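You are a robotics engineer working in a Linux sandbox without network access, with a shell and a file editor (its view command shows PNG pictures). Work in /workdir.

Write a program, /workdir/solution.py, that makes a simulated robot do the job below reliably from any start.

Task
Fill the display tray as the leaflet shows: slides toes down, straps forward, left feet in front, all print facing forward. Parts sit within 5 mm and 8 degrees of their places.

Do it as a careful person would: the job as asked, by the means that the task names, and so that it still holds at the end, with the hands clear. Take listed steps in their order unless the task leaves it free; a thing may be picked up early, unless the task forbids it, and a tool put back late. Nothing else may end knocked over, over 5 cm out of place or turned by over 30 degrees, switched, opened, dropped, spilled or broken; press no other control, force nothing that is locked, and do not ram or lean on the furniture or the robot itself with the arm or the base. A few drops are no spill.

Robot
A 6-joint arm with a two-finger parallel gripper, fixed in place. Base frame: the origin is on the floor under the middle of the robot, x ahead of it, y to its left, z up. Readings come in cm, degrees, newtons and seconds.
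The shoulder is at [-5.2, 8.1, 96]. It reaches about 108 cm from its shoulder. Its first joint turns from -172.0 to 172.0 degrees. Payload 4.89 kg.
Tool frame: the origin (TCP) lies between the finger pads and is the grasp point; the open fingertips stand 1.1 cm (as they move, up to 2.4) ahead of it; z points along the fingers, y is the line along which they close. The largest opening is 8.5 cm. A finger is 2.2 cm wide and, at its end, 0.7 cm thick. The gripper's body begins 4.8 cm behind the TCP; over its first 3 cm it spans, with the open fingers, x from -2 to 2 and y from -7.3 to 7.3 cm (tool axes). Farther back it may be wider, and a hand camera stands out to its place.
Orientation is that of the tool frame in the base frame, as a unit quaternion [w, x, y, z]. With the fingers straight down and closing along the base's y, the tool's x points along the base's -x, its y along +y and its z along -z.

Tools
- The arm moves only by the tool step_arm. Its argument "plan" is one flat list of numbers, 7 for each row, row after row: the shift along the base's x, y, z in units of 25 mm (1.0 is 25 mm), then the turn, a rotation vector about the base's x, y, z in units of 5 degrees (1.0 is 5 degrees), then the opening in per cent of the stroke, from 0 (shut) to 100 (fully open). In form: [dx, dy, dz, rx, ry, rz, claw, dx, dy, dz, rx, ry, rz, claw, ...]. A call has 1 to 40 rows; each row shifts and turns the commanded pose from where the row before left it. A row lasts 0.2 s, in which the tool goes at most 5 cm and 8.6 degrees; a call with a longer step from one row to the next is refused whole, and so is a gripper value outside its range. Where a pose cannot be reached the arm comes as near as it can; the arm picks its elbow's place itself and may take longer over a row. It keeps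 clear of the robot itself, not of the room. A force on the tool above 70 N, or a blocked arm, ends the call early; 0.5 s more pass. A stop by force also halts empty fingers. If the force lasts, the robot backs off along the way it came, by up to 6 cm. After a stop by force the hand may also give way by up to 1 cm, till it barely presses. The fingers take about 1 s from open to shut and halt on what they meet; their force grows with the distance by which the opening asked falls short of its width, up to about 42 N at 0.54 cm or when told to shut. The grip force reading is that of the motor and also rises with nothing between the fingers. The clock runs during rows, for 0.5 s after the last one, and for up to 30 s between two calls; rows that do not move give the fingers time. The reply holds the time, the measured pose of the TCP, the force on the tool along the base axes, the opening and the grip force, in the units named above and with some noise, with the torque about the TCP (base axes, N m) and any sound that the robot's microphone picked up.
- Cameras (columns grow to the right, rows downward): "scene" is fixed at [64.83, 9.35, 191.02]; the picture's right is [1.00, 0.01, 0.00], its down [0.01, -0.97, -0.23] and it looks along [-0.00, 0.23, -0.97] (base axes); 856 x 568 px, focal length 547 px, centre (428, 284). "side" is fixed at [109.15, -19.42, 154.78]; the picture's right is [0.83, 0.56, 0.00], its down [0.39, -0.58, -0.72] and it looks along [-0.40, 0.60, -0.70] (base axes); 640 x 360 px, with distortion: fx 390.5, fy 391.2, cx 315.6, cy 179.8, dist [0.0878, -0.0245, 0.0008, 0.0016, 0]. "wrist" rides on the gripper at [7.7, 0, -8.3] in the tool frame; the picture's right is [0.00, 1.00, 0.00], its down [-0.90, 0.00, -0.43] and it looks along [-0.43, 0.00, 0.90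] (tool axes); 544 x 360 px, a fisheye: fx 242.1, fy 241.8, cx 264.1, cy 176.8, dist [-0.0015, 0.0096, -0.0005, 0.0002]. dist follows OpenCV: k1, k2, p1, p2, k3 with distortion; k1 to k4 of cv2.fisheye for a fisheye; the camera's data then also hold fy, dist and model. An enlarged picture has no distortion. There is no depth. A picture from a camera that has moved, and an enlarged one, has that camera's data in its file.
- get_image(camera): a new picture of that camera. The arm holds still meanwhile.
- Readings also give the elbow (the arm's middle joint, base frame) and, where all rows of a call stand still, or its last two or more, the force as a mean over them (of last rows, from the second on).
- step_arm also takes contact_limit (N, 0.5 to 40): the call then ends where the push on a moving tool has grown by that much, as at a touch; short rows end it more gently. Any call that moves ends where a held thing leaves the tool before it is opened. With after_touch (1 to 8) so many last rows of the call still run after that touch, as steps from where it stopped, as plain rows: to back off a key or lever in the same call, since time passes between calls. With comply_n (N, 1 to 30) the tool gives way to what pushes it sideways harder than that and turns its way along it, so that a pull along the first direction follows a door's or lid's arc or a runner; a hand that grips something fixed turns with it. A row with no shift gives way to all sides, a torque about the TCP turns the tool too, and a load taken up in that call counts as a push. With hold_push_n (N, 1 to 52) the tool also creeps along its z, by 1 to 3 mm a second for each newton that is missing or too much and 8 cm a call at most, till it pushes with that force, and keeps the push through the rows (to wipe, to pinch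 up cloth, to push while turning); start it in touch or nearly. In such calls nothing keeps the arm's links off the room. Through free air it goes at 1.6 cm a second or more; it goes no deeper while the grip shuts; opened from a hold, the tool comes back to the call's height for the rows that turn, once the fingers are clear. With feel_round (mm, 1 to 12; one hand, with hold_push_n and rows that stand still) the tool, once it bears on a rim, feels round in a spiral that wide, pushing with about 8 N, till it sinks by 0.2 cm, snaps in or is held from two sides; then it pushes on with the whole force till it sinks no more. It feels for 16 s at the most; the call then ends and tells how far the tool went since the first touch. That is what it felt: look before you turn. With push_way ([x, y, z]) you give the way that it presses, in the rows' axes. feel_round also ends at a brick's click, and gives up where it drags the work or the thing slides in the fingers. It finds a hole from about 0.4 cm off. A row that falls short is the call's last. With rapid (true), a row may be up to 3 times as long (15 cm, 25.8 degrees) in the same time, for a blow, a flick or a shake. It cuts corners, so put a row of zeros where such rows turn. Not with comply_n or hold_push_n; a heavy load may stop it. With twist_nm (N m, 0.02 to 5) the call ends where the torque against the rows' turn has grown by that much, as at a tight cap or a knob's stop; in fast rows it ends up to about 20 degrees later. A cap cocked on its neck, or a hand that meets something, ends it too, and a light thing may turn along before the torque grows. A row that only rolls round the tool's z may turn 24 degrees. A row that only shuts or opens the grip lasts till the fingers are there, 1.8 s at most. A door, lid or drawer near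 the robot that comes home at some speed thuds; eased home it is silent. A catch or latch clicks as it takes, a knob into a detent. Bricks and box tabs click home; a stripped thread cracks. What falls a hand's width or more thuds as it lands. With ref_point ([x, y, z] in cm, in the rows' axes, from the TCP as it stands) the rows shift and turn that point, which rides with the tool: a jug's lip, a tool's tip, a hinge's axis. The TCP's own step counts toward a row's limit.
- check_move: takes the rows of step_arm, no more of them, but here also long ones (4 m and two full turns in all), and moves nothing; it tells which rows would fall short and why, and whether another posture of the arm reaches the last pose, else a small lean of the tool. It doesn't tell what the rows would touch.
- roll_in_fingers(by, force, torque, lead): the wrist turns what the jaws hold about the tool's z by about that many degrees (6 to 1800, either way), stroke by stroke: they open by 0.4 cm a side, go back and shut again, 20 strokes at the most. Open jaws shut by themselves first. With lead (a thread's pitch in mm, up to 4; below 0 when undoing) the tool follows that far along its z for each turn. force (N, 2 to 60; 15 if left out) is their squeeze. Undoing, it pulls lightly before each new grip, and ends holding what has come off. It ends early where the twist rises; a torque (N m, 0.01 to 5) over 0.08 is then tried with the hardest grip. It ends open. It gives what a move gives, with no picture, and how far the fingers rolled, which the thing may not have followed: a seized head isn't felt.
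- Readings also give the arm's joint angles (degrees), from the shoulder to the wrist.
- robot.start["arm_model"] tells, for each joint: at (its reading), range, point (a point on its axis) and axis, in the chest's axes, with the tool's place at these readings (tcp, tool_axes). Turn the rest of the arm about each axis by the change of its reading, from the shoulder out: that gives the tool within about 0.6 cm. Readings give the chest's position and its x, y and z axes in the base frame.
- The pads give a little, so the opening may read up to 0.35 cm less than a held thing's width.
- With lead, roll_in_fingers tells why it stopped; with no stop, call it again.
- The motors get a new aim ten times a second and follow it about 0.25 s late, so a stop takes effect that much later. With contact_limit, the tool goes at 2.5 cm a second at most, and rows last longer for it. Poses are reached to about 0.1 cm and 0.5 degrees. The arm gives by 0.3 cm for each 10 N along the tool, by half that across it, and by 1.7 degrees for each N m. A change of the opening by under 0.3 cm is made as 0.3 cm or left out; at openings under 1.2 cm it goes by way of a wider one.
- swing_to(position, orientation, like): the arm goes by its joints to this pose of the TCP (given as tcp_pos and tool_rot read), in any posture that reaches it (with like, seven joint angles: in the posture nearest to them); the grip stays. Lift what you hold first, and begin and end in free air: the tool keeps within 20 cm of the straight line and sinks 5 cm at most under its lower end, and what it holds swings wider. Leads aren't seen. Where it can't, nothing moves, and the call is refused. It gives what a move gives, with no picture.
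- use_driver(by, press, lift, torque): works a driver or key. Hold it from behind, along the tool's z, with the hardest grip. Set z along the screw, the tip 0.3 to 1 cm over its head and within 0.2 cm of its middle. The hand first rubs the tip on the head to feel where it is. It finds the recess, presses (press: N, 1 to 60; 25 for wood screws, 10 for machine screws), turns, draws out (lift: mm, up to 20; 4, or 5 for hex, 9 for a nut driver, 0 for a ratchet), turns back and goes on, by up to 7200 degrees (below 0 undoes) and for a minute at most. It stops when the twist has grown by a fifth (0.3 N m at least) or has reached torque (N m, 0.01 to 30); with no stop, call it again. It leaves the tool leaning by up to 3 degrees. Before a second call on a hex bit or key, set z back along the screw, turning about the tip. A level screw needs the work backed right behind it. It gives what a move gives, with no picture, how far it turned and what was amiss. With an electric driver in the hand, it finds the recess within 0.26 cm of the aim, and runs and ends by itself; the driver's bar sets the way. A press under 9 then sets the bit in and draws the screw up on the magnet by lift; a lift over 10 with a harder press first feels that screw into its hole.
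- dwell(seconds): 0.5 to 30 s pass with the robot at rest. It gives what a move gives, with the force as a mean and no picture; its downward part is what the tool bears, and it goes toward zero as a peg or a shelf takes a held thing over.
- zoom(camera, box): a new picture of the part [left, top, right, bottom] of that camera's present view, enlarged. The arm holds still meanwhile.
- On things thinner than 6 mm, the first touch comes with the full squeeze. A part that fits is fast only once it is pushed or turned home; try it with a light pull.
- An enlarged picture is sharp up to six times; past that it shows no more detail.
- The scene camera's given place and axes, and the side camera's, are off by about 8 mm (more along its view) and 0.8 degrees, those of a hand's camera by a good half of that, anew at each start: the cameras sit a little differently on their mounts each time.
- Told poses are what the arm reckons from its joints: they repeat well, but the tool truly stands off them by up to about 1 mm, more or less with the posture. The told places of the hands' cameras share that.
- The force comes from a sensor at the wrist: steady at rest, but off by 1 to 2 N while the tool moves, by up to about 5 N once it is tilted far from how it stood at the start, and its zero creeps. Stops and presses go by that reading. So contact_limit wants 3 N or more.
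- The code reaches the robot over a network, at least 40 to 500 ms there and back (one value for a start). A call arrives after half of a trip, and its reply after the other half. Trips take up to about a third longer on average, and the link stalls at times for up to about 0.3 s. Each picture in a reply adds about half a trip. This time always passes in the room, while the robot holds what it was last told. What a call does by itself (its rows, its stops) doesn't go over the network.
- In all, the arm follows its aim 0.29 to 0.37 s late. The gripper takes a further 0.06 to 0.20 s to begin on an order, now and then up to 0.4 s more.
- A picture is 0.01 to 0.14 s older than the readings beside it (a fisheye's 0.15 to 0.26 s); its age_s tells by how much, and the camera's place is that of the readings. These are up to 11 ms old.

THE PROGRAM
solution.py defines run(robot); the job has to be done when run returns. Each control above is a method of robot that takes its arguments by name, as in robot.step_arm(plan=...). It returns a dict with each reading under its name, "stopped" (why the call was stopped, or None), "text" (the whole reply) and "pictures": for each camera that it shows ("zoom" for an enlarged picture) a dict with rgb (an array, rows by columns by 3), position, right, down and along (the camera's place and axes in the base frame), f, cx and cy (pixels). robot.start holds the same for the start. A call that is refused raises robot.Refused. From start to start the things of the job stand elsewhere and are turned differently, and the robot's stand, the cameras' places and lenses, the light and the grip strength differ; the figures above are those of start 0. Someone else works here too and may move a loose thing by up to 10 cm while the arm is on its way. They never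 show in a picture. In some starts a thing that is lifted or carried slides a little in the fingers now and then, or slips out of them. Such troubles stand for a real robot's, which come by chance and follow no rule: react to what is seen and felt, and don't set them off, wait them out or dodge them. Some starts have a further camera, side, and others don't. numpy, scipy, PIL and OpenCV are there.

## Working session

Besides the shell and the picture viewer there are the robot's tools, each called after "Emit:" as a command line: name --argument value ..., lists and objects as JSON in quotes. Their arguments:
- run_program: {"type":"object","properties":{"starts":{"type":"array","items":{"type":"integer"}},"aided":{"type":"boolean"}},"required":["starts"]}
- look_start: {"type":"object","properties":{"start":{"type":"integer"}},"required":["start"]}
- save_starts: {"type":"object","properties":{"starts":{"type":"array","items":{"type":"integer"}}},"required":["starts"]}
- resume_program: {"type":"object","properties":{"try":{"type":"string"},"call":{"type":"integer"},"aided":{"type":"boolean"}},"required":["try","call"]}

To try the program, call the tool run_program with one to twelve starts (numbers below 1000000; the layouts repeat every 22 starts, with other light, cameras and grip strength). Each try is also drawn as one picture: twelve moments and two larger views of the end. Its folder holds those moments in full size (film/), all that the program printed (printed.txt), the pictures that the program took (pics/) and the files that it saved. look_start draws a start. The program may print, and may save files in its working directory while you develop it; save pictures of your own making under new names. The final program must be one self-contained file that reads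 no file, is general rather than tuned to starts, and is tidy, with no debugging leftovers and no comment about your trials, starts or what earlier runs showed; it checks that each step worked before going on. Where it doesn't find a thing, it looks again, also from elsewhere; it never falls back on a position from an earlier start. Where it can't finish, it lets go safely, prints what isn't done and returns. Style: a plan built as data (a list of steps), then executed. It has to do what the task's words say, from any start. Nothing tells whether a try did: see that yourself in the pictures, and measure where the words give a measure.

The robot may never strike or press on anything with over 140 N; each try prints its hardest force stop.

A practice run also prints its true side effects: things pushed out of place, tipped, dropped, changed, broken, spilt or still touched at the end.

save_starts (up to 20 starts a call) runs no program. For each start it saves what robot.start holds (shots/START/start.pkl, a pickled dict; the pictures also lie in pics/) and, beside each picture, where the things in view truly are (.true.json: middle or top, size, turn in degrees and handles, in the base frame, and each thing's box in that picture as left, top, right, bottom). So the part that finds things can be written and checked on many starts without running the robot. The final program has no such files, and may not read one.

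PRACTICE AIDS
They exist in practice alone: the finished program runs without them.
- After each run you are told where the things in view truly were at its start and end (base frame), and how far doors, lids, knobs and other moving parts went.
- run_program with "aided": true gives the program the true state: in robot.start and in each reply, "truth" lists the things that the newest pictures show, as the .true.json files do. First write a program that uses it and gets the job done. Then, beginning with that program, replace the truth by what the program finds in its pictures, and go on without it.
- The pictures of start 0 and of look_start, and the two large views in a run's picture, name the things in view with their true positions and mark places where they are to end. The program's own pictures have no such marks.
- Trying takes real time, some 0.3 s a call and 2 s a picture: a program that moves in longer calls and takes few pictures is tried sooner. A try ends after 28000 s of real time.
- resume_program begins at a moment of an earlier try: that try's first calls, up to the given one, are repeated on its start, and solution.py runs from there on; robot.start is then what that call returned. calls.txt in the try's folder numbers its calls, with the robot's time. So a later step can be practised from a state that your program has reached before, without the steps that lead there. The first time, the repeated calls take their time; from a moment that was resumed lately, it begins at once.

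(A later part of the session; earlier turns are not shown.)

```bash
cd /workdir; cat src/f_slides.py src/g_job.py
```

```text
# -------------------------------------------------------------------------------------- the slides

def side_hold(y, tilt, roll, flip, gap, width):
    """Tilted toward the toe and rolled to one side, with the fingers' corners just over the table."""
    axes = turn(Y, roll) @ turn(X, tilt) @ DOWN @ turn(Z, 90 + flip)
    tips = np.vstack([fingertips(gap), fingertips(0.6 * width)])
    pose = axes @ shift(z=-fingertip(0.6 * width))
    return Hold(shift(0, y, 0.3 - apply(pose, tips)[:, 2].min()) @ pose, gap, width)


HEEL_HOLDS = [side_hold(-4.6, tilt, 0, 0, 6.0, 4.3) for tilt in (45, 52, 40)]
CARRY_HOLDS = [side_hold(1.0, tilt, roll, flip, 7.4, 5.55) for roll in (0, 20, -20)
               for tilt in (0, 15, -15, 30, -30, 40, -40) for flip in (0, 180)]


class Slide(Part):
    """A slide is stood up by its heel. Where the hand can't get at the heel, it is first laid elsewhere."""

    stages = ([(16, -0.35), (4, -0.35), (1.8, 0.08), (-0.1, 0.08)],)
    ends, checks, least_share = (-1, 1.6), ((0, 5), (90, 38)), 0.24
    tolerance = (0.42, 0.7, 0.6, 5.5, 8, 6)
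    mendings, footprint = HEEL_HOLDS, (7, 16.5)

    def __init__(self, cell, name, colour, foot):
        seat = shift(COLUMNS[colour], SOLE_Y[foot], FLOOR + 7.45) @ turn(X, -90) @ turn(Y, 180)
        super().__init__(cell, name, seat, ((-2.3, -7.45, 0), (2.3, -1.3, 2)),
                         ((-2.9, -1.3, 0), (2.9, 4.1, 4.8)), ((-2.8, 4.1, 0), (2.8, 7.45, 2.4)))
        self.colour, self.foot, self.appearance = colour, foot, slide_appearance(colour, foot)
        self.cues = self.loose_cues = slide_cues(colour, foot)
        self.spot = None                         # where it is to be laid

    def candidates(self, views):
        found = scan(views, slide_pattern(self.colour), at(self.tray.pose), 60, np.arange(0, 180, 6), 0.4, 3)
        return [pose for score, pose in found if score > 0.5]

    def examine(self, pose):
        """Look at the slide of this colour that lies there, and read which foot it is."""
        view = self.cell.look_down(at(pose) + 2 * Z, 25, 12)
        (score, pose), = scan([view], slide_pattern(self.colour), at(pose), 4, np.arange(0, 180, 5), 0.3)
        pose, _ = max((fit([view], self.cues, pose @ turn(Z, k), ON_TABLE) for k in (0, 180)), key=share_of)
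        match = read_foot(view, pose)
        slide = self.cell.parts[f"{self.colour} {max(match, key=match.get)} slide"]
        if score < 0.6 or match[slide.foot] < 0.55:
            return False
        slide.locate(fit([view], slide.cues, pose, ON_TABLE, (0.3, 0.2, 0.12))[0])
        return slide is self

    def room(self, hold, pose):
        tool = pose @ hold.pose
        room = min(self.cell.room(shift(z=z) @ tool, hold.gap, self) for z in (0, 2.5, 5))
        return min(room, 2) - self.times_tried(tool)

    def ranked(self, holds, pose, least):
        """The holds for which the hand has room, best first."""
        rooms = [min(self.room(hold, pose), 1.2) - 0.01 * k for k, hold in enumerate(holds)]
        return [holds[k] for k in np.argsort(rooms)[::-1] if rooms[k] > least]

    def ease(self):
        if self.pose is None:
            return -99
        if self.ranked(HEEL_HOLDS, self.pose, 0.5):
            return 2
        return min(1, max(self.room(hold, self.pose) for hold in CARRY_HOLDS))

    def suits(self, spot, holds):
        return any(all(self.room(hold, spot @ turn(Z, swing)) > 1.2 for swing in (-5, 5)) for hold in holds)

    def choose_hold(self):
        """The hold, and the spot to lay the slide on if it can't go to the tray with that hold."""
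        for hold in self.ranked(HEEL_HOLDS, self.pose, 0.5):
            return hold, None
        bare = self.cell.bare_spots(self)
        for least, next_holds in product((0.3, -0.3), (HEEL_HOLDS[:1], CARRY_HOLDS[:2])):
            suits = cache(lambda k: self.suits(bare[k], next_holds))
            for hold, k in product(self.ranked(CARRY_HOLDS, self.pose, least), range(len(bare))):
                if suits(k) and self.room(hold, bare[k]) > 0.8:
                    return hold, bare[k]
        self.astray = True
        raise Trouble("the hand has no room to take it")

    def take(self):
        self.find()
        cell, (hold, self.spot) = self.cell, self.choose_hold()
        cell.travel(drawn_in(shift(z=6) @ self.pose @ hold.pose), hold.gap)
        pose, share = fit([cell.snap(at(self.pose), 12)], self.cues, self.pose, (0.5, 0.5, 0, 0, 0, 3))
        if share < 0.25 or norm(at(pose) - at(self.pose)) > 0.7:
            raise Trouble("it has moved")
        if cell.lower(self.pose @ hold.pose, limit=6) > 0.5:
            self.tried += [self.pose @ hold.pose] * 2
            raise Trouble("the fingers met something over it")
        self.seize(hold, self.spot is None)
        cell.rise(6)
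        self.sight()

    def sight(self, radius=12):
        """Measure how the slide, squeezed as it is, lies in the fingers; it may have swung. Returns the view."""
        view = self.cell.snap(apply(self.pose, (0, 1 + radius - 12, 2)), radius)
        squeeze = self.grip @ np.diag([1, self.cell.arm.width / self.hold.width, 1, 1]) @ self.local
        parts = [apply(squeeze, part) for part in SLIDE_PARTS[self.foot]]

        def fitted(swing, spread=(0.2, 0.6, 0.3, 6, 1, 2)):
            start = about((0, 0, 1.2), turn(Y, swing)) @ self.local
            return fit([view], lambda eye: [(self.colour, outline(parts, eye))], start, spread, held=True)

        local, share = fitted(0, (0.2, 0.6, 0.05, 4, 1, 2))
        if share < 0.65:
            local, share = max(map(fitted, range(-36, 37, 12)), key=share_of)
        if share > 0.5:
            swing, self.local = norm(rotation_vector(local @ self.grip)), local
            if swing > 8:
                self.spot, self.ready = None, self.ready and self.grip[1, 2] > 0.6 and reachable(self.entry)
        return view

    def goal(self, height, behind=0.0, aside=0.0):
        """Near the floor the toe is swung back to the wall. Further forward, the slide would lean, or stop the clip."""
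        swing = about((0, -2, 0), turn(X, -2 if height < 3 else 0))
        return super().goal(height, behind, aside) @ self.local @ swing @ self.grip

    def align(self):
        if not self.tray.track(self.sight(20)):
            raise Trouble("the tray has moved")
        if not self.ready:
            raise Trouble("it has swung in the fingers")

    def set_down(self):
        spot, self.spot = self.spot, None
        self.lay(self.rest() if spot is None else spot)

    def push_back(self):
        """Reach under the seated slide's strap with the shut fingers, and push its sole to the wall behind it."""
        fingers = turn(X, 75) @ DOWN @ turn(Z, 90) @ shift(z=-fingertip(0.3))
        before, behind = (self.target @ shift(0, -0.6, z) @ fingers for z in (2.9, 2.1))
        self.approach(before, 0.3)
        self.cell.lower(behind, limit=6)
        self.cell.go([before, before @ shift(z=-4), before @ shift(z=-8)])

    def lies_well(self):
        return self.pose[2, 2] > 0.97 and at(self.pose)[2] < TABLE + 0.6 and bool(self.ease() > -0.3)

    @cached_property
    def holds(self):
        """Across the heel, the middle and the toe, and across the heel's thickness, from all round."""
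        places = [(shift(0, y, 1) @ turn(Y, roll), gap, width, abs(y) / 25 + abs(roll) / 100)
                  for y, gap, width in ((-4.6, 6.0, 4.3), (1.0, 7.4, 5.55), (5.2, 7.2, 5.4)) for roll in (0, 20, -20)]
        places += [(shift(0, -4.8, 1) @ turn(Y, 90), 4.0, 1.9, 0.3)]
        holds = []
        for (place, gap, width, cost), tilt, flip in product(places, range(0, 360, 15), (0, 180)):
            pose = place @ turn(X, tilt) @ DOWN @ turn(Z, 90 + flip) @ shift(z=0.9 - fingertip(width))
            if self.leaves_room(pose, gap) and self.laid(pose):
                holds.append(Hold(pose, gap, width, cost + self.laid(pose)[0][0] / 12))
        return holds

    def measure(self, views):
        middle = apply(self.seat, (0, 0, 2.36))[:2]

        def cues(eye):
            marks = outline(SLIDE_PARTS[self.foot], eye)
            points, eye = apply(self.seat, marks[:, :3]), apply(self.seat, eye)
            at_rim = points + (eye - points) * np.maximum(RIM - points[:, 2:], 0) / (eye[2] - points[:, 2:])
            return [(self.colour, marks[np.all(abs(at_rim[:, :2] - middle) < (3.1, 2.55), axis=1)])]
        return fit(views, cues, self.target @ shift(z=-0.2), (0.4, 0.3, 0.4, 6, 4, 4), (1, 0.8, 0.5, 0.3, 0.2, 0.12))


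# ----------------------------------------------------------------------------------------- the job

class Job(Cell):
    """The tray, the parts and the steps that fill it."""

    def __init__(self, robot):
        super().__init__(robot)
        self.tray = Tray(self)
        self.unknown = Thing(self, ((-130, -130, 0), (130, 130, 18)))
        self.unknown.locate(shift(z=TABLE))
        self.leaflet = Thing(self, *LEAFLET_BOUNDS)
        self.overview, self.busy_with = [], None
        long_stand, header_stand = (Thing(self, ((-10, -1.8, 0), (10, 1.8, HOLDER_HEIGHT))) for _ in range(2))
        rack = Thing(self, ((-5.6, -5.4, 0), (5.6, 5.4, HOLDER_HEIGHT)))
        rail = Rail(self)
        parts = [LongDivider(self, "long divider", long_stand), Header(self, "header", header_stand),
                 Star(self, "star", rail)]
        parts += [ShortDivider(self, f"{side} short divider", column, rack) for side, column in SHORT_SIDES.items()]
        parts += [Slide(self, f"{colour} {foot} slide", colour, foot) for colour in COLUMNS for foot in SOLE_Y]
        parts += [Clip(self, f"{colour} clip", colour, shift(x, WALL / 2 - TRAY_Y, RIM), rail)
                  for colour, x in COLUMNS.items()]
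        self.parts = {part.name: part for part in parts}
        self.plates = Thing(self, PLATES_BOUNDS)

    def find_tray(self):
        for azimuth in (None, 0, 45, 90, -45, -90):
            if azimuth is None:
                view = self.look_overhead()
            else:
                view = self.look_down(SHOULDER + 70 * heading(azimuth) - 22 * Z, 48, 40)
            if self.tray.sight(view) and self.tray.sight(self.look_down(at(self.tray.pose), 48, 40)):
                self.overview = self.tray.calibrate()
            if self.overview:
                return
        raise Trouble("the tray is not to be found")

    def look_round(self, azimuth=0, pitch=12):
        return [self.tray.look(azimuth, pitch, 46, 34, spot=(x, 0, 2)) for x in (30, 0, -30)]

    def lookouts(self, part):
        """Fresh sets of views in which to look for a part."""
        if part.pose is not None:
            yield self.look_about(at(on_table(part.pose)), (0, 10), 35, 42, 28)
        for azimuth, pitch in ((0, 12), (25, 35)):
            self.overview = self.look_round(azimuth, pitch)
            yield self.overview

    def survey(self):
        self.overview += self.look_round()
        for name in ("header", "long divider", "middle short divider", "star"):
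            self.parts[name].stand(self.parts[name].candidates(self.overview)[0])
        behind, yaws = apply(self.tray.pose, (36, 20, 0)), yaw_of(self.tray.pose) + span(-24, 24, 3)
        self.leaflet.locate(scan(self.overview, LEAFLET_PATTERN, behind, 14, yaws, 0.5)[0][1])
        (score, pose), = scan(self.overview, PLATES_PATTERN, apply(self.tray.pose, (52, -6, 0)), 10, yaws, 0.5)
        self.plates.locate(pose if score > 0.3 else None)
        self.unknown.locate(None)
        spots = [(slide, pose) for slide in (self.parts[f"{colour} left slide"] for colour in COLUMNS)
                 for pose in slide.candidates(self.overview)[:2]]
        for slide, pose in sorted(spots, key=lambda spot: -bearing(outward(at(spot[1])))):
            slide.examine(pose)
        rail = self.parts["star"].holder
        _, found = rail.inspect()
        for colour in COLUMNS:
            self.parts[f"{colour} clip"].locate(found.get(colour, rail.pose) @ shift(z=CLIP_ON_RAIL))

    def bare_spots(self, part):
        """Poses, nearest first, at which a part's footprint lies on bare table."""
        half, step, centre = 120, 0.5, at(self.tray.pose)
        table = sum(plan_view(self.overview, name, shift(*centre), half, step)[0] for name in ("wood", *COLUMNS))
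        taken = cv2.erode(cv2.blur(np.minimum(table, 1).astype(np.float32), (4, 4)), np.ones((4, 4))) < 0.55
        points = centre + step * (grid(range(2 * half + 1), range(2 * half + 1), [half])[:, [1, 0, 2]] - half)
        for box in self.obstacles(part):
            taken |= distance_to(points + 0.5 * Z, [box]).reshape(taken.shape) < 0.6
        spots, place = [], apply(part.pose, part.middle)
        for swing in range(-165, 181, 15):
            yaw = yaw_of(self.tray.pose) + swing
            shape = cv2.boxPoints(((30.5, 30.5), np.divide(part.footprint, step), yaw))
            footprint = cv2.fillConvexPoly(np.zeros((61, 61), np.uint8), np.int32(shape), 1)
            bare = cv2.dilate(taken.astype(np.uint8), footprint, borderValue=1)[::4, ::4] == 0
            spots += [(norm(point - place) + abs(swing) / 8, shift(*point) @ turn(Z, yaw))
                      for point in points.reshape(*taken.shape, 3)[::4, ::4][bare]]
        return [pose for _, pose in sorted(spots, key=lambda item: item[0])]

    def draw_tray_near(self):
        """Slide the tray toward the robot if the header or the star could not be reached in their places."""
        tray, divider = self.tray, self.parts["long divider"]
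        for _ in range(3):
            lack = 0.6 - min(solve_arm(shift(z=part.stages[-1][0][0]) @ part.target @ part.usual.pose)[1]
                             for part in (self.parts["header"], self.parts["star"]))
            if lack <= 0:
                return
            boxes, inward = self.obstacles(tray, divider, divider.holder), bearing(-outward(at(tray.pose)))
            points = apply(tray.pose, tray.points(1.5))
            ways = [(lack + 0.4) / np.cos(np.radians(a)) * heading(inward + a) for a in (0, 12, -12, 24, -24)]
            tray.drag(max(ways, key=lambda way: min(2.5, distance_to(points + way, boxes).min())))
        raise Trouble("the tray stays out of reach")

    def install(self, *names):
        """Put those of these parts in their places that aren't there yet, the easiest first."""
        while waiting := [self.parts[name] for name in names if not self.parts[name].done]:
            if self.busy_with not in waiting:
                self.busy_with = max(waiting, key=lambda part: part.ease())
            if not any(self.busy_with.advance() for _ in range(12)):
                raise Trouble("it does not sit well")
            self.busy_with = None

    def review(self):
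        """Look over the filled tray, and mark each part that doesn't seem to sit well as not done."""
        left, above, front, right = self.tray.views(((-90, 38), (0, 5), (0, 50), (90, 38)), 35, 21)
        for part in self.parts.values():
            if not isinstance(part, Divider):
                part.judge([left, above, right] if isinstance(part, Slide) else [above, front])

    def persist(self, action, arguments):
        """Do a step of the plan, and take it up again after each trouble. Returns the last trouble if it fails."""
        trouble = None
        for _ in range(TRIES):
            try:
                if trouble:
                    self.recover()
                return action(self, *arguments)
            except Exception as error:
                trouble = f"{self.busy_with.name}: {error}" if self.busy_with else str(error)
        return trouble

    def note_loss(self):
        """Feel whether the fingers still hold their part. If not, it is astray."""
        part = self.held
        if part:
            with suppress(EmptyHand):
                self.arm.grip(0)
                return
            part.locate(part.pose, astray=True)
        self.arm.grip(max(self.arm.gap, min(self.arm.width + 1.5, STROKE)))

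    def recover(self):
        """After a trouble: get clear, and find the tray again."""
        self.note_loss()
        self.arm.follow([drawn_in(pose) for pose in straight(self.arm.pose, shift(z=6) @ self.arm.pose, 1.5)], touch=15)
        if self.unknown.pose is None:
            self.tray.find()

    def give_up(self):
        """Set down whatever the fingers hold, on bare table if it can be, and lift the hand clear."""
        self.note_loss()
        if part := self.held:
            with suppress(Trouble):
                way = next((at(spot) - apply(part.pose, part.middle) for spot in self.bare_spots(part)), np.zeros(3))
                self.travel(drawn_in(shift(*way[:2], 4 - part.height_at(part.pose)) @ self.arm.pose))
            with suppress(Trouble):
                self.lower(shift(z=-part.height_at(part.pose)) @ self.arm.pose)
            part.locate(part.pose)
            self.arm.grip(STROKE)
        with suppress(Trouble):
            self.rise(10)


TRIES = 9
SHORT_DIVIDERS = [f"{side} short divider" for side in SHORT_SIDES]
RIGHT_FEET = [f"{colour} right slide" for colour in COLUMNS]
LEFT_FEET = [f"{colour} left slide" for colour in COLUMNS]
CLIPS = [f"{colour} clip" for colour in COLUMNS]
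PLAN = [
    ("find the tray", Job.find_tray, []),
    ("find the parts", Job.survey, []),
    ("long divider", Job.install, ["long divider"]),
    ("tray within reach", Job.draw_tray_near, []),
    ("short dividers", Job.install, SHORT_DIVIDERS),
    ("right feet in the back row", Job.install, RIGHT_FEET),
    ("left feet in the front row", Job.install, LEFT_FEET),
    ("size clips", Job.install, CLIPS),
    ("header", Job.install, ["header"]),
    ("star", Job.install, ["star"]),
    ("look over the tray", Job.review, []),
    ("put right what has shifted", Job.install, RIGHT_FEET + LEFT_FEET + CLIPS + ["header", "star"]),
]


def run(robot):
    job = Job(robot)
    for number, (_, action, arguments) in enumerate(PLAN):
        if trouble := job.persist(action, arguments):
            job.give_up()
            print(f"Stopped ({trouble}). Not done: {', '.join(step[0] for step in PLAN[number:])}.")
            return
    print("The tray is filled.")
```

```bash
cd /workdir; cat dev/jb.py dev/wrap.py dev/drop.py dev/camp.sh dev/mkm.py dev/d_card.py dev/cv.sh dev/rv.py; for s in 150 155 156 157 158 159; do echo == $s; ls runs/051_start$s/state_* | tail -12 | xargs -n1 basename | tr '\n' ' '; echo; done
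```

```text
exec(open('/workdir/dev/rv.py').read().split("if __name__")[0])
class FakeRobot:
    start=dict(tool_rot=[0,0,1,0],tcp_pos=[19,41,108],width=8.5,wrist_force=[0,0,0],stopped=None)
def job_at(run,st,n=None):
    d=f'/workdir/runs/{run:03d}_start{st}'
    f=f'{d}/state_{n:04d}.pkl' if n else sorted(glob.glob(d+'/state_*'))[0]
    S=pickle.load(open(f,'rb')); j=Job(FakeRobot()); D,view=load(run,st)
    for t,(b,l),fl in zip(j.things,S['things'],S['flags']): t.base=None if b is None else j.arm if b==-1 else j.things[b]; t.local=l; t.__dict__.update(fl)
    j.overview=[view(k) for k in S['overview']]; j.D,j.view=D,view
    return j


# ---- development logging
import pickle as _pk, sys as _sys, time as _tm, traceback as _tb
np.set_printoptions(suppress=True,linewidth=220,precision=2)
_LOG=open('log.txt','w'); _ST=dict(n=0,views=[],truth={},job=None,clock=0,fits=[],rel=None,sits=[])
def _p(*a): print(f"[{_ST['n']} {_ST['clock']:.0f}s]",*a,file=_LOG,flush=True)
def _d(a,b): d=inv(b)@a; return np.r_[at(d),rotation_vector(d)].round(2)
def _who(k=2):
    f=_sys._getframe(k); out=[]
    while f and len(out)<2:
        if f.f_code.co_name not in ('g','fit','scan','<genexpr>','<listcomp>','_tinit','<lambda>','_vinit'): out.append(f.f_code.co_name)
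        f=f.f_back
    return '<'.join(out)
def _truth(T):
    j=_ST['job']; H=j and j.held
    for t in T or []:
        v=np.r_[t['centre'],t['yaw'],t['tilt']]; nm=t['name']
        if H and norm(v[:3]-apply(H.pose,H.bounds.mean((0,1))))<2.5 and ((H.colour or 'divider') in nm):
            if _ST['rel'] is None or _ST['rel'][0] is not H: _ST['rel']=(H,None)
            rel=np.r_[apply(inv(j.arm.pose),v[:3]),v[4]-np.degrees(np.arccos(np.clip(H.pose[2,2],-1,1)))]
            if _ST['rel'][1] is not None and (norm(rel[:3]-_ST['rel'][1][:3])>.22): _p('   SLIP',H.name,_ST['rel'][1],rel)
            _ST['rel']=(H,rel); _p('   held',nm[:12],'centre err',apply(inv(H.pose),v[:3])-(H.bounds.max((0,1))+H.bounds.min((0,1)))/2,'tilt err',round(rel[3]))
            _ST['truth'].pop(nm,None); continue
        if 'short' in nm: continue
        o=_ST['truth'].get(nm)
        ch=o is not None and (norm(v[:3]-o[:3])>.25 or abs(v[3:]-o[3:]).max()>2)
        if ch: _p('   MOVED' if norm(v[:3]-o[:3])>1.5 else '   truth',nm[:14],v,'from',o)
        if o is None or ch: _ST['truth'][nm]=v
    if not H: _ST['rel']=None
class _Robot:
    def __init__(s,r): s._r=r; s.start=r.start; s.Refused=r.Refused
    def __getattr__(s,n):
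        def f(**k):
            r=getattr(s._r,n)(**k); _ST['n']+=1; _ST['clock']=r.get('clock',_ST['clock'])
            if r.get('stopped'): _p('   STOP',r['stopped'][11:15],'touch' if 'changed by as' in r['stopped'] else r['stopped'][15:80],r.get('wrist_force'),'w',r['width'])
            if n=='step_arm' and not r.get('stopped') and ('short' in r['text'] or 'reach' in r['text']): _p('   SHORT',r['text'][:400].replace('\n',' '))
            if 'leant' in r['text']: _p('   LEANT',[l for l in r['text'].split('\n') if 'leant' in l])
            if n=='zoom': _ST['tr']=r.get('truth'); _truth(r.get('truth'))
            return r
        return f
_vi=View.__init__
def _vinit(s,picture,camera,tool=None,gap=None):
    _vi(s,picture,camera,tool,gap); s.k=len(_ST['views'])
    _ST['views'].append(dict(n=_ST['n'],pic={k:v for k,v in picture.items() if k!='rgb'},tool=tool,gap=gap,truth=_ST.get('tr'),who=_who(3),tray=None if _ST['job'] is None else _ST['job'].tray.pose))
View.__init__=_vinit
_fit=fit
def fit(views,cues,pose,spread,*a,**k):
    r=_fit(views,cues,pose,spread,*a,**k); _p('  fit',_who(),[v.k for v in views],_d(r[0],pose),round(r[1],2))
    _ST['fits'].append(dict(who=_who(),n=_ST['n'],part=_ST.get('part'),share=r[1],views=[v.k for v in views],start=pose,pose=r[0],held=k.get('held',False),marks=[cues(at(inv(inv(v.pose)@(v.tool@r[0] if k.get('held') else r[0])))) for v in views])); return r
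_scan=scan
def scan(*a,**k):
    r=_scan(*a,**k); _p('  scan',_who(),a[1][0][0],[(round(s,2),at(p)[:2].round(1).tolist(),round(yaw_of(p))) for s,p in r]); return r
def _trace(cls,name,show):
    f=getattr(cls,name)
    def g(s,*a,**k):
        r=f(s,*a,**k); t=show(s,a,r)
        if t!='': _p(' ',name,_who(),t)
        return r
    g.__name__=name; setattr(cls,name,g)
_trace(Cell,'lower',lambda s,a,r:f'left {r:.2f} off {_d(s.arm.pose,a[-1])} F {s.arm.force} w {s.arm.width}')
_trace(Arm,'grip',lambda s,a,r:f'{a[0]:.1f} -> {r}')
_trace(Slide,'choose_hold',lambda s,a,r:f'heel {HEEL_HOLDS.index(r[0])}' if r[1] is None else f'carry {CARRY_HOLDS.index(r[0])} room {s.room(r[0],s.pose):.1f} to {_d(r[1],s.cell.tray.pose)[[0,1,5]]}')
def _sat(s,a,r):
    T=[t for t in _ST.get('tr') or [] if norm(np.array(t['centre'])-apply(s.pose,(s.bounds.max((0,1))+s.bounds.min((0,1)))/2))<1.5 and (s.colour or 'divider') in t['name']]
    c=apply(inv(s.cell.tray.pose),np.array(T[0]['centre'])) if T else None
    return f"{s.name} {r} err {_d(s.pose,s.target)} true {c} {T and (round(T[0]['yaw']-yaw_of(s.cell.tray.pose)),T[0]['tilt'])}"
_trace(Part,'sits',_sat)
_ji=Job.__init__
def _jinit(s,robot): _ji(s,robot); _ST['job']=s
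Job.__init__=_jinit
_ti=Trouble.__init__
def _tinit(s,*a): _ti(s,*a); _p('TROUBLE',a,_who())
Trouble.__init__=_tinit
def _save():
    j=_ST['job']; ix=lambda b: None if b is None else -1 if b is j.arm else j.things.index(b)
    _pk.dump(dict(things=[(ix(t.base),t.local) for t in j.things],flags=[{k:getattr(t,k) for k in ('astray','done','home','ready') if hasattr(t,k)} for t in j.things],cam=(j.wrist.error,j.wrist.gain),overview=[v.k for v in j.overview],gap=j.arm.gap),open(f'state_{_ST["n"]:04d}.pkl','wb'))
_ip=Part.advance
def _ipart(part):
    if _ST.get('part')!=part.name: _p('STEP',part.name); _ST['part']=part.name
    _save(); return _ip(part)
Part.advance=_ipart
def _terr(s):
    c=apply(s.pose,s.middle); key=s.name.replace(' slide','-foot').replace(' clip',' size').split()[-2:]
    T=[t for v in _ST['views'][-4:] for t in v['truth'] or [] if all(k in t['name'] for k in key)]
    t=min(T,key=lambda t:norm(t['centre']-c)) if T else None
    return f"at {apply(inv(s.tray.pose),c).round(1)} tilt {np.degrees(np.arccos(np.clip(s.pose[2,2],-1,1))):.0f} true {t and t['tilt']} err {t and apply(inv(s.pose),t['centre'])-s.middle}"
_trace(Part,'hunt',lambda s,a,r:_terr(s))
_trace(Part,'best_hold',lambda s,a,r:f"cost {r[0].cost:.2f} gap {r[0].gap:.1f} tip {at(r[0].pose@shift(z=2.4)).round(1)} way {r[0].pose[:3,2].round(2)} world {r[1][:3,2].round(2)} room {s.cell.room(r[1],r[0].gap,s):.1f}")
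_trace(Part,'seize_seated',lambda s,a,r:'mend'); _trace(Slide,'push_back',lambda s,a,r:'mend')
_trace(Part,'rest',lambda s,a,r:f"{apply(inv(s.tray.pose),at(r)).round(1)} z {r[:3,2].round(2)}")
_trace(Arm,'load',lambda s,a,r:f'{r:.2f} w {s.width}')
_trace(Card,'held_side',lambda s,a,r:r)
_trace(Card,'sight_standing',lambda s,a,r:f'{r:.2f} true {[apply(inv(a[0]),np.array(t["centre"]))[:2].round(2) for t in _ST["tr"] or [] if "divider" in t["name"] and norm(t["centre"][:2]-at(a[0])[:2])<4]}')
_trace(Part,'judge',lambda s,a,r:f"{s.name} {s.done} {_d(r[0],s.target)} {r[1]:.2f}" if 'review' in _who(3) else '')
_run=run
def run(robot):
    t0=_tm.process_time()
    try: _run(_Robot(robot))
    except Exception: _p(_tb.format_exc()); print(_tb.format_exc()[-160:])
    _T=_ST.get('tr') or []
    _P=[tpose for t in _T if 'tray' in t['name'] for tpose in [shift(*t['centre'][:2],TABLE)@turn(Z,t['yaw'])]]
    if _P:
        _E=[(t['name'].replace('-foot toddler slide','')[:12],*(apply(inv(_P[0]),t['centre'])[:2]-(COLUMNS[t['name'].split()[0]],2.46 if 'right' in t['name'] else -3.11)).round(2).tolist(),t['tilt']) for t in _T if 'slide' in t['name']]
        _p('FINAL',' '.join(f'{x:+.1f}{y:+.1f}/{k}' for n,x,y,k in _E))
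    _p('END cpu',round(_tm.process_time()-t0),'rss',__import__('resource').getrusage(0).ru_maxrss//1000); j=_ST['job']
    _pk.dump(dict(views=_ST['views'],fits=_ST['fits'],cam=(j.wrist.error,j.wrist.gain,j.overhead.error,j.overhead.gain),things=[(getattr(t,'name',None),t.pose) for t in j.things]),open('dev.pkl','wb'))


# ---- fault injection: let a held part fall at a chosen row
import random as _rnd
_DR=dict(left=None,rng=_rnd.Random())
_ga=_Robot.__getattr__
def _ga2(s,n):
    f=_ga(s,n)
    if n!='step_arm': return f
    def g(**k):
        j=_ST['job']; rows=np.array(k['plan']).reshape(-1,7)
        if _DR['left'] is None or not j or not j.held or j.arm.gap>0: return f(**k)
        moving=np.flatnonzero(abs(rows[:,:6]).sum(1)>0)
        if _DR['left']>=len(moving): _DR['left']-=len(moving); return f(**k)
        i=moving[_DR['left']]; _DR['left']=None
        rows=np.vstack([rows,np.zeros((3,7))])[:i+3][:40]; rows[i:,6]=min(100,100*(j.arm.width+1.6)/STROKE)
        r=dict(f(plan=rows.ravel().tolist())); r['stopped']='stopped in row: the held thing left the tool'
        _p('INJECT',j.held.name,'at',apply(inv(j.tray.pose),at(j.held.pose))); return r
    return g
_Robot.__getattr__=_ga2
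# usage: camp.sh "{name:(lo,hi)}" END SEED
cd /workdir; sh dev/mk.sh wrap drop campA; python3 - "$@" <<'P'
import sys
s=open('solution.py').read().replace('__WHO__',sys.argv[1]).replace('__END__',sys.argv[2]).replace('__SEED__',sys.argv[3]); open('solution.py','w').write(s)
P
# usage: mkm.py driver.py RUN:START:N ... [+module]  -> solution.py that restores whichever state matches the clock
import sys,base64,subprocess,pickle
drv=sys.argv[1]; mods=[a[1:] for a in sys.argv[2:] if a[0]=='+']; SS={}
for a in sys.argv[2:]:
    if a[0]=='+': continue
    run,st,n=a.split(':'); d=f'/workdir/runs/{int(run):03d}_start{st}'
    t=[float(l.split()[1]) for l in open(d+'/calls.txt') if l.split()[0]==n][0]
    SS[t]=base64.b64encode(open(f'{d}/state_{int(n):04d}.pkl','rb').read())
subprocess.run(['sh','/workdir/dev/mk.sh','wrap',*mods],check=True)
src=open('/workdir/dev/mkres.py').read().split("write(f'''")[1].split("'''+open")[0].replace('{{','{').replace('}}','}')
src=src.replace("S=_pk.loads(_b64.b64decode({base64.b64encode(S)!r}))",f"SS={SS!r}; S=_pk.loads(_b64.b64decode(SS[min(SS,key=lambda t:abs(t-robot.start['clock']))]))")
open('/workdir/solution.py','a').write(src+open(drv).read()); print(list(SS))

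TRIES=5
def drive(j):
    p=next(p for p in j.parts.values() if p.astray or p.base is j.arm)
    j.overview=j.look_round()
    print(p.name,j.persist(Job.install,[p.name]))
# usage: cv.sh RUN [starts] : digest of a campaign
cd /workdir; R=$(printf %03d $1); shift
for r in runs/${R}_start*; do s=${r##*start}; [ $# -gt 0 ] && ! echo " $* " | grep -q " $s " && continue
echo "== $s $(tail -1 $r/printed.txt | cut -c1-70)"; grep -E "STEP|TROUBLE|\]   hunt|\]   best_hold|held_side|MOVED disp| mend$|STOP row  ?[0-9]+: the held|Error|shove" $r/log.txt | grep -vE "not in the fingers|did not get through" | sed -E 's/[a-z_]+<[a-z_]+//; s/ [0-9]+s\]//; s/ err \[.*//; s/ way \[[^]]*\]//; s/ world \[[^]]*\]//; s/: the held thing.*/ DROP/; s/TROUBLE \(.(.*).,\)/!\1/; s/ +/ /g; s/best_hold cost/BH/; s/held_side/side/; s/STEP/\n/; s/ short divider//; s/the fingers met something on their way to it/met/' | tr '\n' ' ' | cut -c1-${W:-700}; echo; done
# usage: rv.py RUN START cols scale crop k k k ...   (views, with the overlays of the last fit using them)
exec(open('/workdir/dev/lib.py').read())
import pickle
from mont import mont
def load(run,start):
    d=f'/workdir/runs/{int(run):03d}_start{start}'
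    D=pickle.load(open(d+'/dev.pkl','rb')); fs=sorted(glob.glob(d+'/pics/*_zoom.png'),key=lambda f:int(f.split('/')[-1].split('_')[0]))
    fs=fs[len(fs)-len(D['views']):]
    cam=Camera(*D['cam'][:2]); sc=Camera(*D['cam'][2:])
    def view(k):
        m=D['views'][k]; pic=dict(m['pic'],rgb=cv2.imread(fs[k])[...,::-1])
        v=View(pic,sc) if m['tool'] is None else View(pic,cam,m['tool'],m['gap']); v.m=m; return v
    return D,view
if __name__=='__main__':
    run,start,cols,sc,crop=sys.argv[1:6]; D,view=load(run,start); ims=[]
    for a in sys.argv[6:]:
        plain=a.endswith('p'); k=int(a.rstrip('p')); v=view(k); items=[]; last={}
        for f in D['fits']:
            if k in f['views']: last[f['who']]=f
        for f in ([] if plain else last.values()):
            items.append((lambda eye,f=f:f['marks'][f['views'].index(k)],v.tool@f['pose'] if f['held'] else f['pose']))
        im=show(v,items,float(sc),int(crop) if items else None); cv2.putText(im,f"{k} n{v.m['n']}",(5,20),0,0.6,(0,255,255),2); ims.append(im)
    mont(ims,'/workdir/v/a.png',int(cols))
== 150
state_0410.pkl state_0434.pkl state_0458.pkl state_0482.pkl state_0506.pkl state_0530.pkl state_0554.pkl state_0578.pkl state_0602.pkl state_0626.pkl state_0650.pkl state_0674.pkl 
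== 155
state_2005.pkl state_2028.pkl state_2032.pkl state_2056.pkl state_2060.pkl state_2085.pkl state_2089.pkl state_2114.pkl state_2118.pkl state_2142.pkl state_2146.pkl state_2170.pkl 
== 156
state_0504.pkl state_0510.pkl state_0542.pkl state_0566.pkl state_0590.pkl state_0614.pkl state_0638.pkl state_0662.pkl state_0686.pkl state_0710.pkl state_0734.pkl state_0766.pkl 
== 157
state_0417.pkl state_0441.pkl state_0465.pkl state_0489.pkl state_0513.pkl state_0537.pkl state_0561.pkl state_0585.pkl state_0609.pkl state_0633.pkl state_0657.pkl state_0681.pkl 
== 158
state_0962.pkl state_0964.pkl state_0974.pkl state_0980.pkl state_1005.pkl state_1009.pkl state_1032.pkl state_1036.pkl state_1040.pkl state_1044.pkl state_1048.pkl state_1052.pkl 
== 159
state_0445.pkl state_0449.pkl state_0453.pkl state_0457.pkl state_0461.pkl state_0465.pkl state_0469.pkl state_0473.pkl state_0477.pkl state_0481.pkl state_0485.pkl state_0489.pkl 
```

```bash
cd /workdir; for s in 155 158 159; do echo == $s; grep -n -i -E "clip" runs/051_start$s/log.txt | cut -c1-220 | tail -32; done
```

```text
== 155
420:[388 957s] STEP pink clip
432:[398 984s] INJECT pink clip at [ -1.46 -19.24   4.6 ]
457:[418 1030s] INJECT pink clip at [ -1.53 -19.3    7.63]
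461:[423 1041s]    truth pink size clip [ 42.6  41.1  77.1 -48.    0. ] from [ 42.2  41.6  77.1 -49.    0. ]
489:[441 1080s] INJECT pink clip at [-10.19  -6.27  13.96]
501:[449 1095s]   sits rescue<advance pink clip False err [-0.03 -0.32  3.45 -0.13  0.23 -0.15] true None []
521:[476 1164s]    truth pink size clip [ 43.1  56.   74.4 -37.   90. ] from [ 43.7  56.8  75.5 -40.    5. ]
536:[478 1167s]   sits rescue<advance pink clip False err [ 0.45 -1.31 -7.49 -3.82 -0.02  2.06] true None []
554:[507 1255s]    MOVED pink size clip [ 30.4  59.8  75.5  63.  180. ] from [ 43.1  56.   74.4 -37.   90. ]
571:[536 1335s]    MOVED pink size clip [ 30.   61.9  74.4 -67.   90. ] from [ 30.4  59.8  75.5  63.  180. ]
589:[564 1415s]    truth pink size clip [ 29.9  61.8  74.4 -42.   90. ] from [ 30.   61.9  74.4 -67.   90. ]
619:[597 1491s]   sits advance<_ipart pink clip True err [ 0.04  0.   -0.04 -0.    0.34 -0.  ] true [-10.2  -6.    9. ] (-1, 0)
620:[597 1491s] STEP green clip
632:[608 1517s] INJECT green clip at [-11.49 -18.87   7.64]
645:[615 1531s]   sits rescue<advance green clip False err [ 0.08 -0.33  6.44 -0.13 -0.4  -0.17] true None []
667:[644 1614s]    truth pink size clip [ 45.  59.  83. -44.   0.] from [ 44.5  58.4  83.  -43.    0. ]
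== 158
422:[386 955s] STEP pink clip
434:[397 984s] INJECT pink clip at [  0.76 -17.63   7.56]
438:[402 994s]    truth pink size clip [ 35.2  53.7  77.1 -43.    0. ] from [ 34.6  54.2  77.1 -43.    0. ]
460:[417 1030s] INJECT pink clip at [  1.58 -17.63   7.64]
472:[424 1044s]   sits rescue<advance pink clip False err [ 4.93 -4.64  5.88  0.02  0.36  1.1 ] true None []
506:[461 1133s] INJECT pink clip at [  1.25 -17.66   7.56]
510:[466 1144s]    MOVED pink size clip [  25.3   66.4   74.4 -156.    90. ] from [ 35.2  53.7  77.1 -43.    0. ]
519:[468 1148s]   sits rescue<advance pink clip False err [ 0.01 -0.28  8.41  0.19  0.13  0.17] true None []
536:[498 1234s]    MOVED pink size clip [ 20.7  73.1  74.4 -46.   90. ] from [  25.3   66.4   74.4 -156.    90. ]
674:[728 1872s]    MOVED pink size clip [ 22.1  74.5  74.4 -45.   90. ] from [ 20.7  73.1  74.4 -46.   90. ]
694:[758 1960s]    truth pink size clip [ 22.6  73.2  74.4 -46.   90. ] from [ 22.1  74.5  74.4 -45.   90. ]
743:[843 2206s]    MOVED pink size clip [ 18.7  71.1  74.4 -46.   90. ] from [ 22.6  73.2  74.4 -46.   90. ]
824:[964 2536s]   sits advance<_ipart pink clip True err [ 0.03  0.    0.04 -0.    0.05  0.  ] true [-10.17  -5.79   9.  ] (0, 0)
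825:[964 2536s] STEP green clip
837:[975 2561s] INJECT green clip at [-10.22 -18.07   7.62]
850:[982 2576s]   sits rescue<advance green clip False err [-2.55 -4.44  4.28  0.17  0.13  1.12] true None []
== 159
412:[384 902s] STEP pink clip
424:[395 928s] INJECT pink clip at [  1.5  -18.39   7.67]
449:[415 973s] INJECT pink clip at [  1.43 -18.37   7.61]
453:[420 984s]    MOVED pink size clip [ 40.9  53.2  75.5 -45.  180. ] from [ 35.5  41.6  77.1 -44.    0. ]
462:[422 988s]   sits rescue<advance pink clip False err [-0.14 -0.14  6.37  0.22  0.05  0.06] true None []
```

```bash
cd /workdir; sed -n '519,835p' runs/051_start158/log.txt | grep -vE "  fit|  scan" | cut -c1-190 | head -90; echo; sed -n '632,760p' runs/051_start155/log.txt | grep -vE "  fit|  scan" | cut -c1-190 | head -50
```

```text
[468 1148s]   sits rescue<advance pink clip False err [ 0.01 -0.28  8.41  0.19  0.13  0.17] true None []
[486 1191s]   hunt rescue<advance at [-14.4 -15.8   0.4] tilt 89 true 90 err [-0.02  0.01 -0.08]
[486 1191s]   best_hold rescue<advance cost 0.50 gap 5.0 tip [ 0.   0.7 -1.2] way [ 0.  1. -0.] world [ 0.01 -0.02 -1.  ] room 0.9
[488 1203s]   load approach<rescue -0.14 w 5.04
[490 1208s]   grip seize<seize 0.0 -> 3.59
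[491 1211s]   rest set_down<advance [-22.5 -12.9   0.3] z [0.71 0.7  0.  ]
[493 1220s]   lower lay<set_down left 0.08 off [ 0.04  0.02 -0.08 -0.24  0.17  0.09] F [0.03 0.53 0.97] w 3.59
[494 1221s]   grip open_and_leave<lay 5.0 -> 4.99
[498 1234s]    MOVED pink size clip [ 20.7  73.1  74.4 -46.   90. ] from [  25.3   66.4   74.4 -156.    90. ]
[514 1270s]   hunt rescue<advance at [-22.4 -14.4   0.4] tilt 89 true 90 err [-0.04 -0.04  0.07]
[514 1270s]   best_hold rescue<advance cost 0.50 gap 5.0 tip [ 0.   0.7 -1.2] way [ 0.  1. -0.] world [ 0.    0.01 -1.  ] room 4.7
[516 1283s]   load approach<rescue -0.14 w 4.99
[518 1289s]   grip seize<seize 0.0 -> 3.59
[519 1292s]   rest set_down<advance [-22.5 -12.9   0.3] z [0.71 0.7  0.  ]
[521 1297s]   lower lay<set_down left 0.03 off [ 0.07  0.01 -0.03  0.09 -0.2  -0.12] F [ 0.54  0.32 -0.35] w 3.59
[522 1298s]   grip open_and_leave<lay 5.0 -> 4.99
[542 1348s]   hunt rescue<advance at [-22.5 -14.3   0.4] tilt 89 true 90 err [-0.01 -0.04  0.01]
[542 1348s]   best_hold rescue<advance cost 0.50 gap 5.0 tip [ 0.   0.6 -1.5] way [ 0.    0.87 -0.5 ] world [-0.35 -0.34 -0.87] room 3.3
[545 1365s]   load approach<rescue 0.27 w 4.99
[547 1370s]   grip seize<seize 0.0 -> 3.59
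[548 1373s]   rest set_down<advance [-22.5 -12.9   0.3] z [0.71 0.7  0.  ]
[550 1378s]   lower lay<set_down left 0.03 off [-0.05 -0.03 -0.01  0.05  0.01 -0.26] F [-0.41  0.46 -0.76] w 3.59
[551 1380s]   grip open_and_leave<lay 5.0 -> 4.97
[571 1430s]   hunt rescue<advance at [-22.5 -14.4   0.4] tilt 89 true 90 err [ 0.01 -0.04  0.04]
[571 1430s]   best_hold rescue<advance cost 0.50 gap 5.0 tip [ 0.   0.6 -0.9] way [0.   0.87 0.5 ] world [ 0.36  0.36 -0.86] room 3.7
[573 1442s]   load approach<rescue -0.99 w 5.04
[575 1448s]   grip seize<seize 0.0 -> 3.59
[576 1451s]   rest set_down<advance [-22.5 -12.9   0.3] z [0.71 0.7  0.  ]
[578 1456s]   lower lay<set_down left 0.07 off [ 0.1   0.   -0.02  0.09 -0.    0.04] F [ 0.12 -0.01  2.  ] w 3.59
[579 1457s]   grip open_and_leave<lay 5.0 -> 4.97
[599 1509s]   hunt rescue<advance at [-22.5 -14.3   0.4] tilt 89 true 90 err [-0.09 -0.01  0.05]
[599 1509s]   best_hold rescue<advance cost 0.50 gap 5.0 tip [ 0.   0.7 -1.2] way [ 0.  1. -0.] world [ 0.01  0.01 -1.  ] room 4.8
[601 1523s]   load approach<rescue -0.11 w 5.04
[603 1528s]   grip seize<seize 0.0 -> 3.59
[604 1531s]   rest set_down<advance [-22.5 -12.9   0.3] z [0.71 0.7  0.  ]
[606 1536s]    STOP row  touch [0.4, 0.2, 0.9] w 3.59
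[606 1536s]   lower lay<set_down left 0.11 off [ 0.    0.04 -0.11 -0.26 -0.01 -0.12] F [0.08 0.19 1.3 ] w 3.59
[607 1538s]   grip open_and_leave<lay 5.0 -> 4.99
[627 1587s]   hunt rescue<advance at [-22.4 -14.4   0.4] tilt 90 true 90 err [0.01 0.   0.02]
[627 1587s]   best_hold rescue<advance cost 0.50 gap 5.0 tip [ 0.   0.6 -1.5] way [ 0.    0.87 -0.5 ] world [-0.35 -0.34 -0.87] room 3.3
[630 1603s]   load approach<rescue 0.22 w 4.99
[632 1608s]   grip seize<seize 0.0 -> 3.59
[633 1611s]   rest set_down<advance [-22.5 -12.9   0.3] z [0.71 0.7  0.  ]
[635 1616s]    STOP row  touch [0.6, 0.2, -0.6] w 3.59
[635 1616s]   lower lay<set_down left 0.11 off [ 0.02 -0.02 -0.14 -0.09 -0.01  0.26] F [ 0.77 -0.07  0.25] w 3.59
[636 1618s]   grip open_and_leave<lay 5.0 -> 4.99
[637 1620s] TROUBLE ('it does not sit well',) install<persist
[638 1621s]   grip note_loss<recover 6.5 -> 6.47
[659 1674s]   hunt rescue<advance at [-22.5 -14.4   0.4] tilt 89 true 90 err [-0.06 -0.04  0.07]
[659 1674s]   best_hold rescue<advance cost 0.50 gap 5.0 tip [ 0.   0.6 -0.9] way [0.   0.87 0.5 ] world [ 0.37  0.36 -0.86] room 3.7
[661 1687s]   load approach<rescue -1.07 w 4.99
[663 1692s]   grip seize<seize 0.0 -> 3.59
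[664 1695s]   rest set_down<advance [-22.5 -12.9   0.3] z [0.72 0.7  0.  ]
[666 1700s]   lower lay<set_down left 0.03 off [ 0.05  0.04 -0.01 -0.14 -0.06 -0.13] F [-0.12 -1.11  2.49] w 3.59
[667 1701s]   grip open_and_leave<lay 5.0 -> 4.97
[687 1751s]   hunt rescue<advance at [-22.4 -14.3   0.3] tilt 89 true 90 err [ 0.01 -0.06  0.06]
[687 1751s]   best_hold rescue<advance cost 0.50 gap 5.0 tip [ 0.   0.7 -1.2] way [ 0.  1. -0.] world [ 0.    0.02 -1.  ] room 4.7
[689 1764s]   load approach<rescue 0.06 w 5.04
[691 1769s]   grip seize<seize 0.0 -> 3.59
[692 1772s]   rest set_down<advance [-22.5 -12.9   0.3] z [0.72 0.7  0.  ]
[694 1777s]   lower lay<set_down left 0.04 off [ 0.04  0.03 -0.04 -0.09  0.03  0.28] F [0.26 0.35 1.37] w 3.59
[695 1778s]   grip open_and_leave<lay 5.0 -> 4.99
[715 1828s]   hunt rescue<advance at [-22.4 -14.4   0.4] tilt 89 true 90 err [ 0.02 -0.05  0.1 ]
[715 1828s]   best_hold rescue<advance cost 0.50 gap 5.0 tip [ 0.   0.6 -1.5] way [ 0.    0.87 -0.5 ] world [-0.36 -0.34 -0.87] room 3.3
[718 1846s]   load approach<rescue 0.18 w 4.99
[720 1851s]   grip seize<seize 0.0 -> 3.59
[721 1854s]   rest set_down<advance [-22.5 -12.9   0.3] z [0.72 0.7  0.  ]
[723 1858s]    STOP row  7: the held thing left the tool; the commanded pose is now the me [0.1, 0.1, 0.1] w 0.0
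[723 1858s] TROUBLE ('it is not in the fingers',) follow<lower
[724 1860s] TROUBLE ('it is not in the fingers',) follow<grip
[725 1861s]   grip note_loss<recover 1.5 -> 1.48
[728 1872s]    MOVED pink size clip [ 22.1  74.5  74.4 -45.   90. ] from [ 20.7  73.1  74.4 -46.   90. ]
[746 1917s]   hunt rescue<advance at [-22.5 -12.4   0.4] tilt 90 true 90 err [-0.05 -0.02  0.02]
[746 1917s]   best_hold rescue<advance cost 0.50 gap 5.0 tip [ 0.   0.6 -0.9] way [0.   0.87 0.5 ] world [ 0.36  0.36 -0.86] room 3.8
[748 1932s]   load approach<rescue -1.35 w 5.04
[750 1937s]   grip seize<seize 0.0 -> 3.59
[751 1940s]   rest set_down<advance [-21.1 -11.5   0.3] z [0.71 0.7  0.  ]
[753 1945s]   lower lay<set_down left 0.09 off [ 0.08 -0.12 -0.06  0.31 -0.01  0.29] F [-0.47 -0.5   2.69] w 3.59
[754 1946s]   grip open_and_leave<lay 5.0 -> 4.97
[758 1960s]    truth pink size clip [ 22.6  73.2  74.4 -46.   90. ] from [ 22.1  74.5  74.4 -45.   90. ]
[774 1998s]   hunt rescue<advance at [-21.2 -13.    0.4] tilt 89 true 90 err [-0.08 -0.02  0.08]
[774 1998s]   best_hold rescue<advance cost 0.50 gap 5.0 tip [ 0.   0.7 -1.2] way [ 0.  1. -0.] world [ 0.01  0.01 -1.  ] room 4.8
[776 2013s]   load approach<rescue -0.00 w 5.04
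[778 2018s]   grip seize<seize 0.0 -> 3.59
[779 2021s]   rest set_down<advance [-21.1 -11.5   0.3] z [0.71 0.7  0.  ]
[781 2026s]   lower lay<set_down left 0.06 off [ 0.02  0.05 -0.06 -0.38 -0.24  0.05] F [ 0.26 -0.52  0.54] w 3.59
[782 2028s]   grip open_and_leave<lay 5.0 -> 4.99
[802 2078s]   hunt rescue<advance at [-21.1 -12.9   0.4] tilt 89 true 90 err [-0.04 -0.04  0.04]
[802 2078s]   best_hold rescue<advance cost 0.50 gap 5.0 tip [ 0.   0.6 -0.9] way [0.   0.87 0.5 ] world [ 0.36  0.36 -0.86] room 2.8
[804 2093s]   load approach<rescue -1.41 w 4.99

[608 1517s] INJECT green clip at [-11.49 -18.87   7.64]
[608 1517s] TROUBLE ('the arm did not get through (stopped in row: the held thing left the tool)',) go<travel
[609 1518s] TROUBLE ('it is not in the fingers',) follow<grip
[610 1520s]   grip note_loss<recover 1.5 -> 1.49
[613 1528s]    MOVED green size cli [ 45.1  56.8  75.5 -40.  180. ] from [ 34.9  49.9  77.1 -49.    0. ]
[615 1531s]   sits rescue<advance green clip False err [ 0.08 -0.33  6.44 -0.13 -0.4  -0.17] true None []
[633 1578s]   hunt rescue<advance at [-8.6 -6.7  1.5] tilt 179 true 180 err [-0.05  0.01  0.04]
[633 1578s]   best_hold rescue<advance cost 0.82 gap 5.0 tip [ 0.  -0.2 -0.5] way [ 0.   -0.26  0.97] world [ 0.16  0.21 -0.96] room -0.4
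[635 1588s]   load approach<rescue -1.05 w 4.99
[637 1593s]   grip seize<seize 0.0 -> 3.6
[638 1596s]   rest set_down<advance [-25.7  -3.8   0.1] z [ 0.28  0.31 -0.91]
[640 1604s]    STOP row  touch [0.6, 1.1, 1.8] w 3.6
[640 1604s]   lower lay<set_down left 0.30 off [-0.23 -0.02 -0.19  0.    0.06 -0.12] F [0.26 0.02 4.97] w 3.6
[641 1606s]   grip open_and_leave<lay 5.0 -> 5.05
[644 1614s]    truth display tray [ 56.4  56.3  79.6 -44.    0. ] from [ 55.9  55.9  79.6 -42.    0. ]
[644 1614s]    truth long divider [ 56.2  56.1  79.1 -44.    0. ] from [ 55.7  55.6  79.1 -42.    0. ]
[644 1614s]    truth pink left-foot [ 47.   61.4  81.9 136.   90. ] from [ 46.5  60.8  81.9 138.   90. ]
[644 1614s]    truth pink right-foo [ 50.9  65.2  81.9 136.   90. ] from [ 50.3  64.8  81.9 138.   90. ]
[644 1614s]    truth pink size clip [ 45.  59.  83. -44.   0.] from [ 44.5  58.4  83.  -43.    0. ]
[644 1614s]    truth green left-foo [ 51.9  56.7  81.9 136.   90. ] from [ 51.5  56.3  81.9 138.   90. ]
[644 1614s]    truth green right-fo [ 55.9  60.5  81.9 136.   90. ] from [ 55.3  60.   81.9 138.   90. ]
[644 1614s]    MOVED green size cli [ 33.7  69.6  74.4 -42.   90. ] from [ 45.1  56.8  75.5 -40.  180. ]
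[644 1614s]    truth orange left-fo [ 56.8  51.9  81.9 136.   90. ] from [ 56.5  51.5  81.9 138.   90. ]
[644 1614s]    truth orange right-f [ 60.6  55.9  81.9 136.   90. ] from [ 60.2  55.6  81.9 138.   90. ]
[644 1614s]    truth purple left-fo [ 61.7  47.3  81.9 136.   90. ] from [ 61.6  47.   81.9 138.   90. ]
[644 1614s]    truth purple right-f [ 65.7  51.1  81.9 136.   90. ] from [ 65.4  51.   81.9 138.   90. ]
[660 1651s]   hunt rescue<advance at [-25.6  -4.9   0.4] tilt 90 true 90 err [-0.05 -0.05 -0.06]
[660 1651s]   best_hold rescue<advance cost 0.50 gap 5.0 tip [ 0.   0.7 -1.2] way [ 0.  1. -0.] world [-0.  0. -1.] room 5.0
[662 1664s]   load approach<rescue -1.42 w 5.05
[664 1669s]   grip seize<seize 0.0 -> 3.6
[665 1672s]   rest set_down<advance [-25.7  -2.9   0.3] z [0.67 0.74 0.  ]
[667 1677s]   lower lay<set_down left 0.02 off [ 0.01  0.01 -0.02  0.15  0.07  0.07] F [-1.54  2.09  0.84] w 3.6
[668 1679s]   grip open_and_leave<lay 5.0 -> 5.05
[672 1692s]    truth green size cli [ 34.   70.   74.4 -42.   90. ] from [ 33.7  69.6  74.4 -42.   90. ]
[688 1729s]   hunt rescue<advance at [-25.7  -4.4   0.3] tilt 90 true 90 err [-0.06 -0.06 -0.02]
[688 1729s]   best_hold rescue<advance cost 0.50 gap 5.0 tip [ 0.   0.6 -1.5] way [ 0.    0.87 -0.5 ] world [-0.34 -0.36 -0.87] room 5.0
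[690 1739s]   load approach<rescue -0.78 w 5.05
[692 1744s]   grip seize<seize 0.0 -> 3.6
[693 1746s]   rest set_down<advance [-25.7  -2.9   0.3] z [0.67 0.74 0.  ]
[695 1752s]   lower lay<set_down left 0.02 off [ 0.01 -0.04 -0.02  0.15 -0.11  0.26] F [-2.47  3.24  1.66] w 3.6
[696 1753s]   grip open_and_leave<lay 5.0 -> 5.05
[715 1798s]   hunt rescue<advance at [-25.6  -4.4   0.3] tilt 90 true 90 err [-0.1  -0.05 -0.03]
[715 1798s]   best_hold rescue<advance cost 0.50 gap 5.0 tip [ 0.   0.6 -0.9] way [0.   0.87 0.5 ] world [ 0.34  0.37 -0.87] room 5.3
[718 1814s]   load approach<rescue -1.23 w 5.05
[720 1818s]   grip seize<seize 0.0 -> 3.6
[721 1821s]   rest set_down<advance [-25.7  -2.9   0.3] z [0.67 0.74 0.  ]
[723 1827s]   lower lay<set_down left 0.03 off [ 0.02  0.01 -0.02  0.23  0.67  0.07] F [0.07 1.42 1.85] w 3.6
[724 1829s]   grip open_and_leave<lay 5.0 -> 4.99
[744 1879s]   hunt rescue<advance at [-25.7  -4.4   0.4] tilt 90 true 90 err [-0.09 -0.03 -0.04]
[744 1879s]   best_hold rescue<advance cost 0.50 gap 5.0 tip [ 0.   0.7 -1.2] way [ 0.  1. -0.] world [ 0.  0. -1.] room 5.0
```

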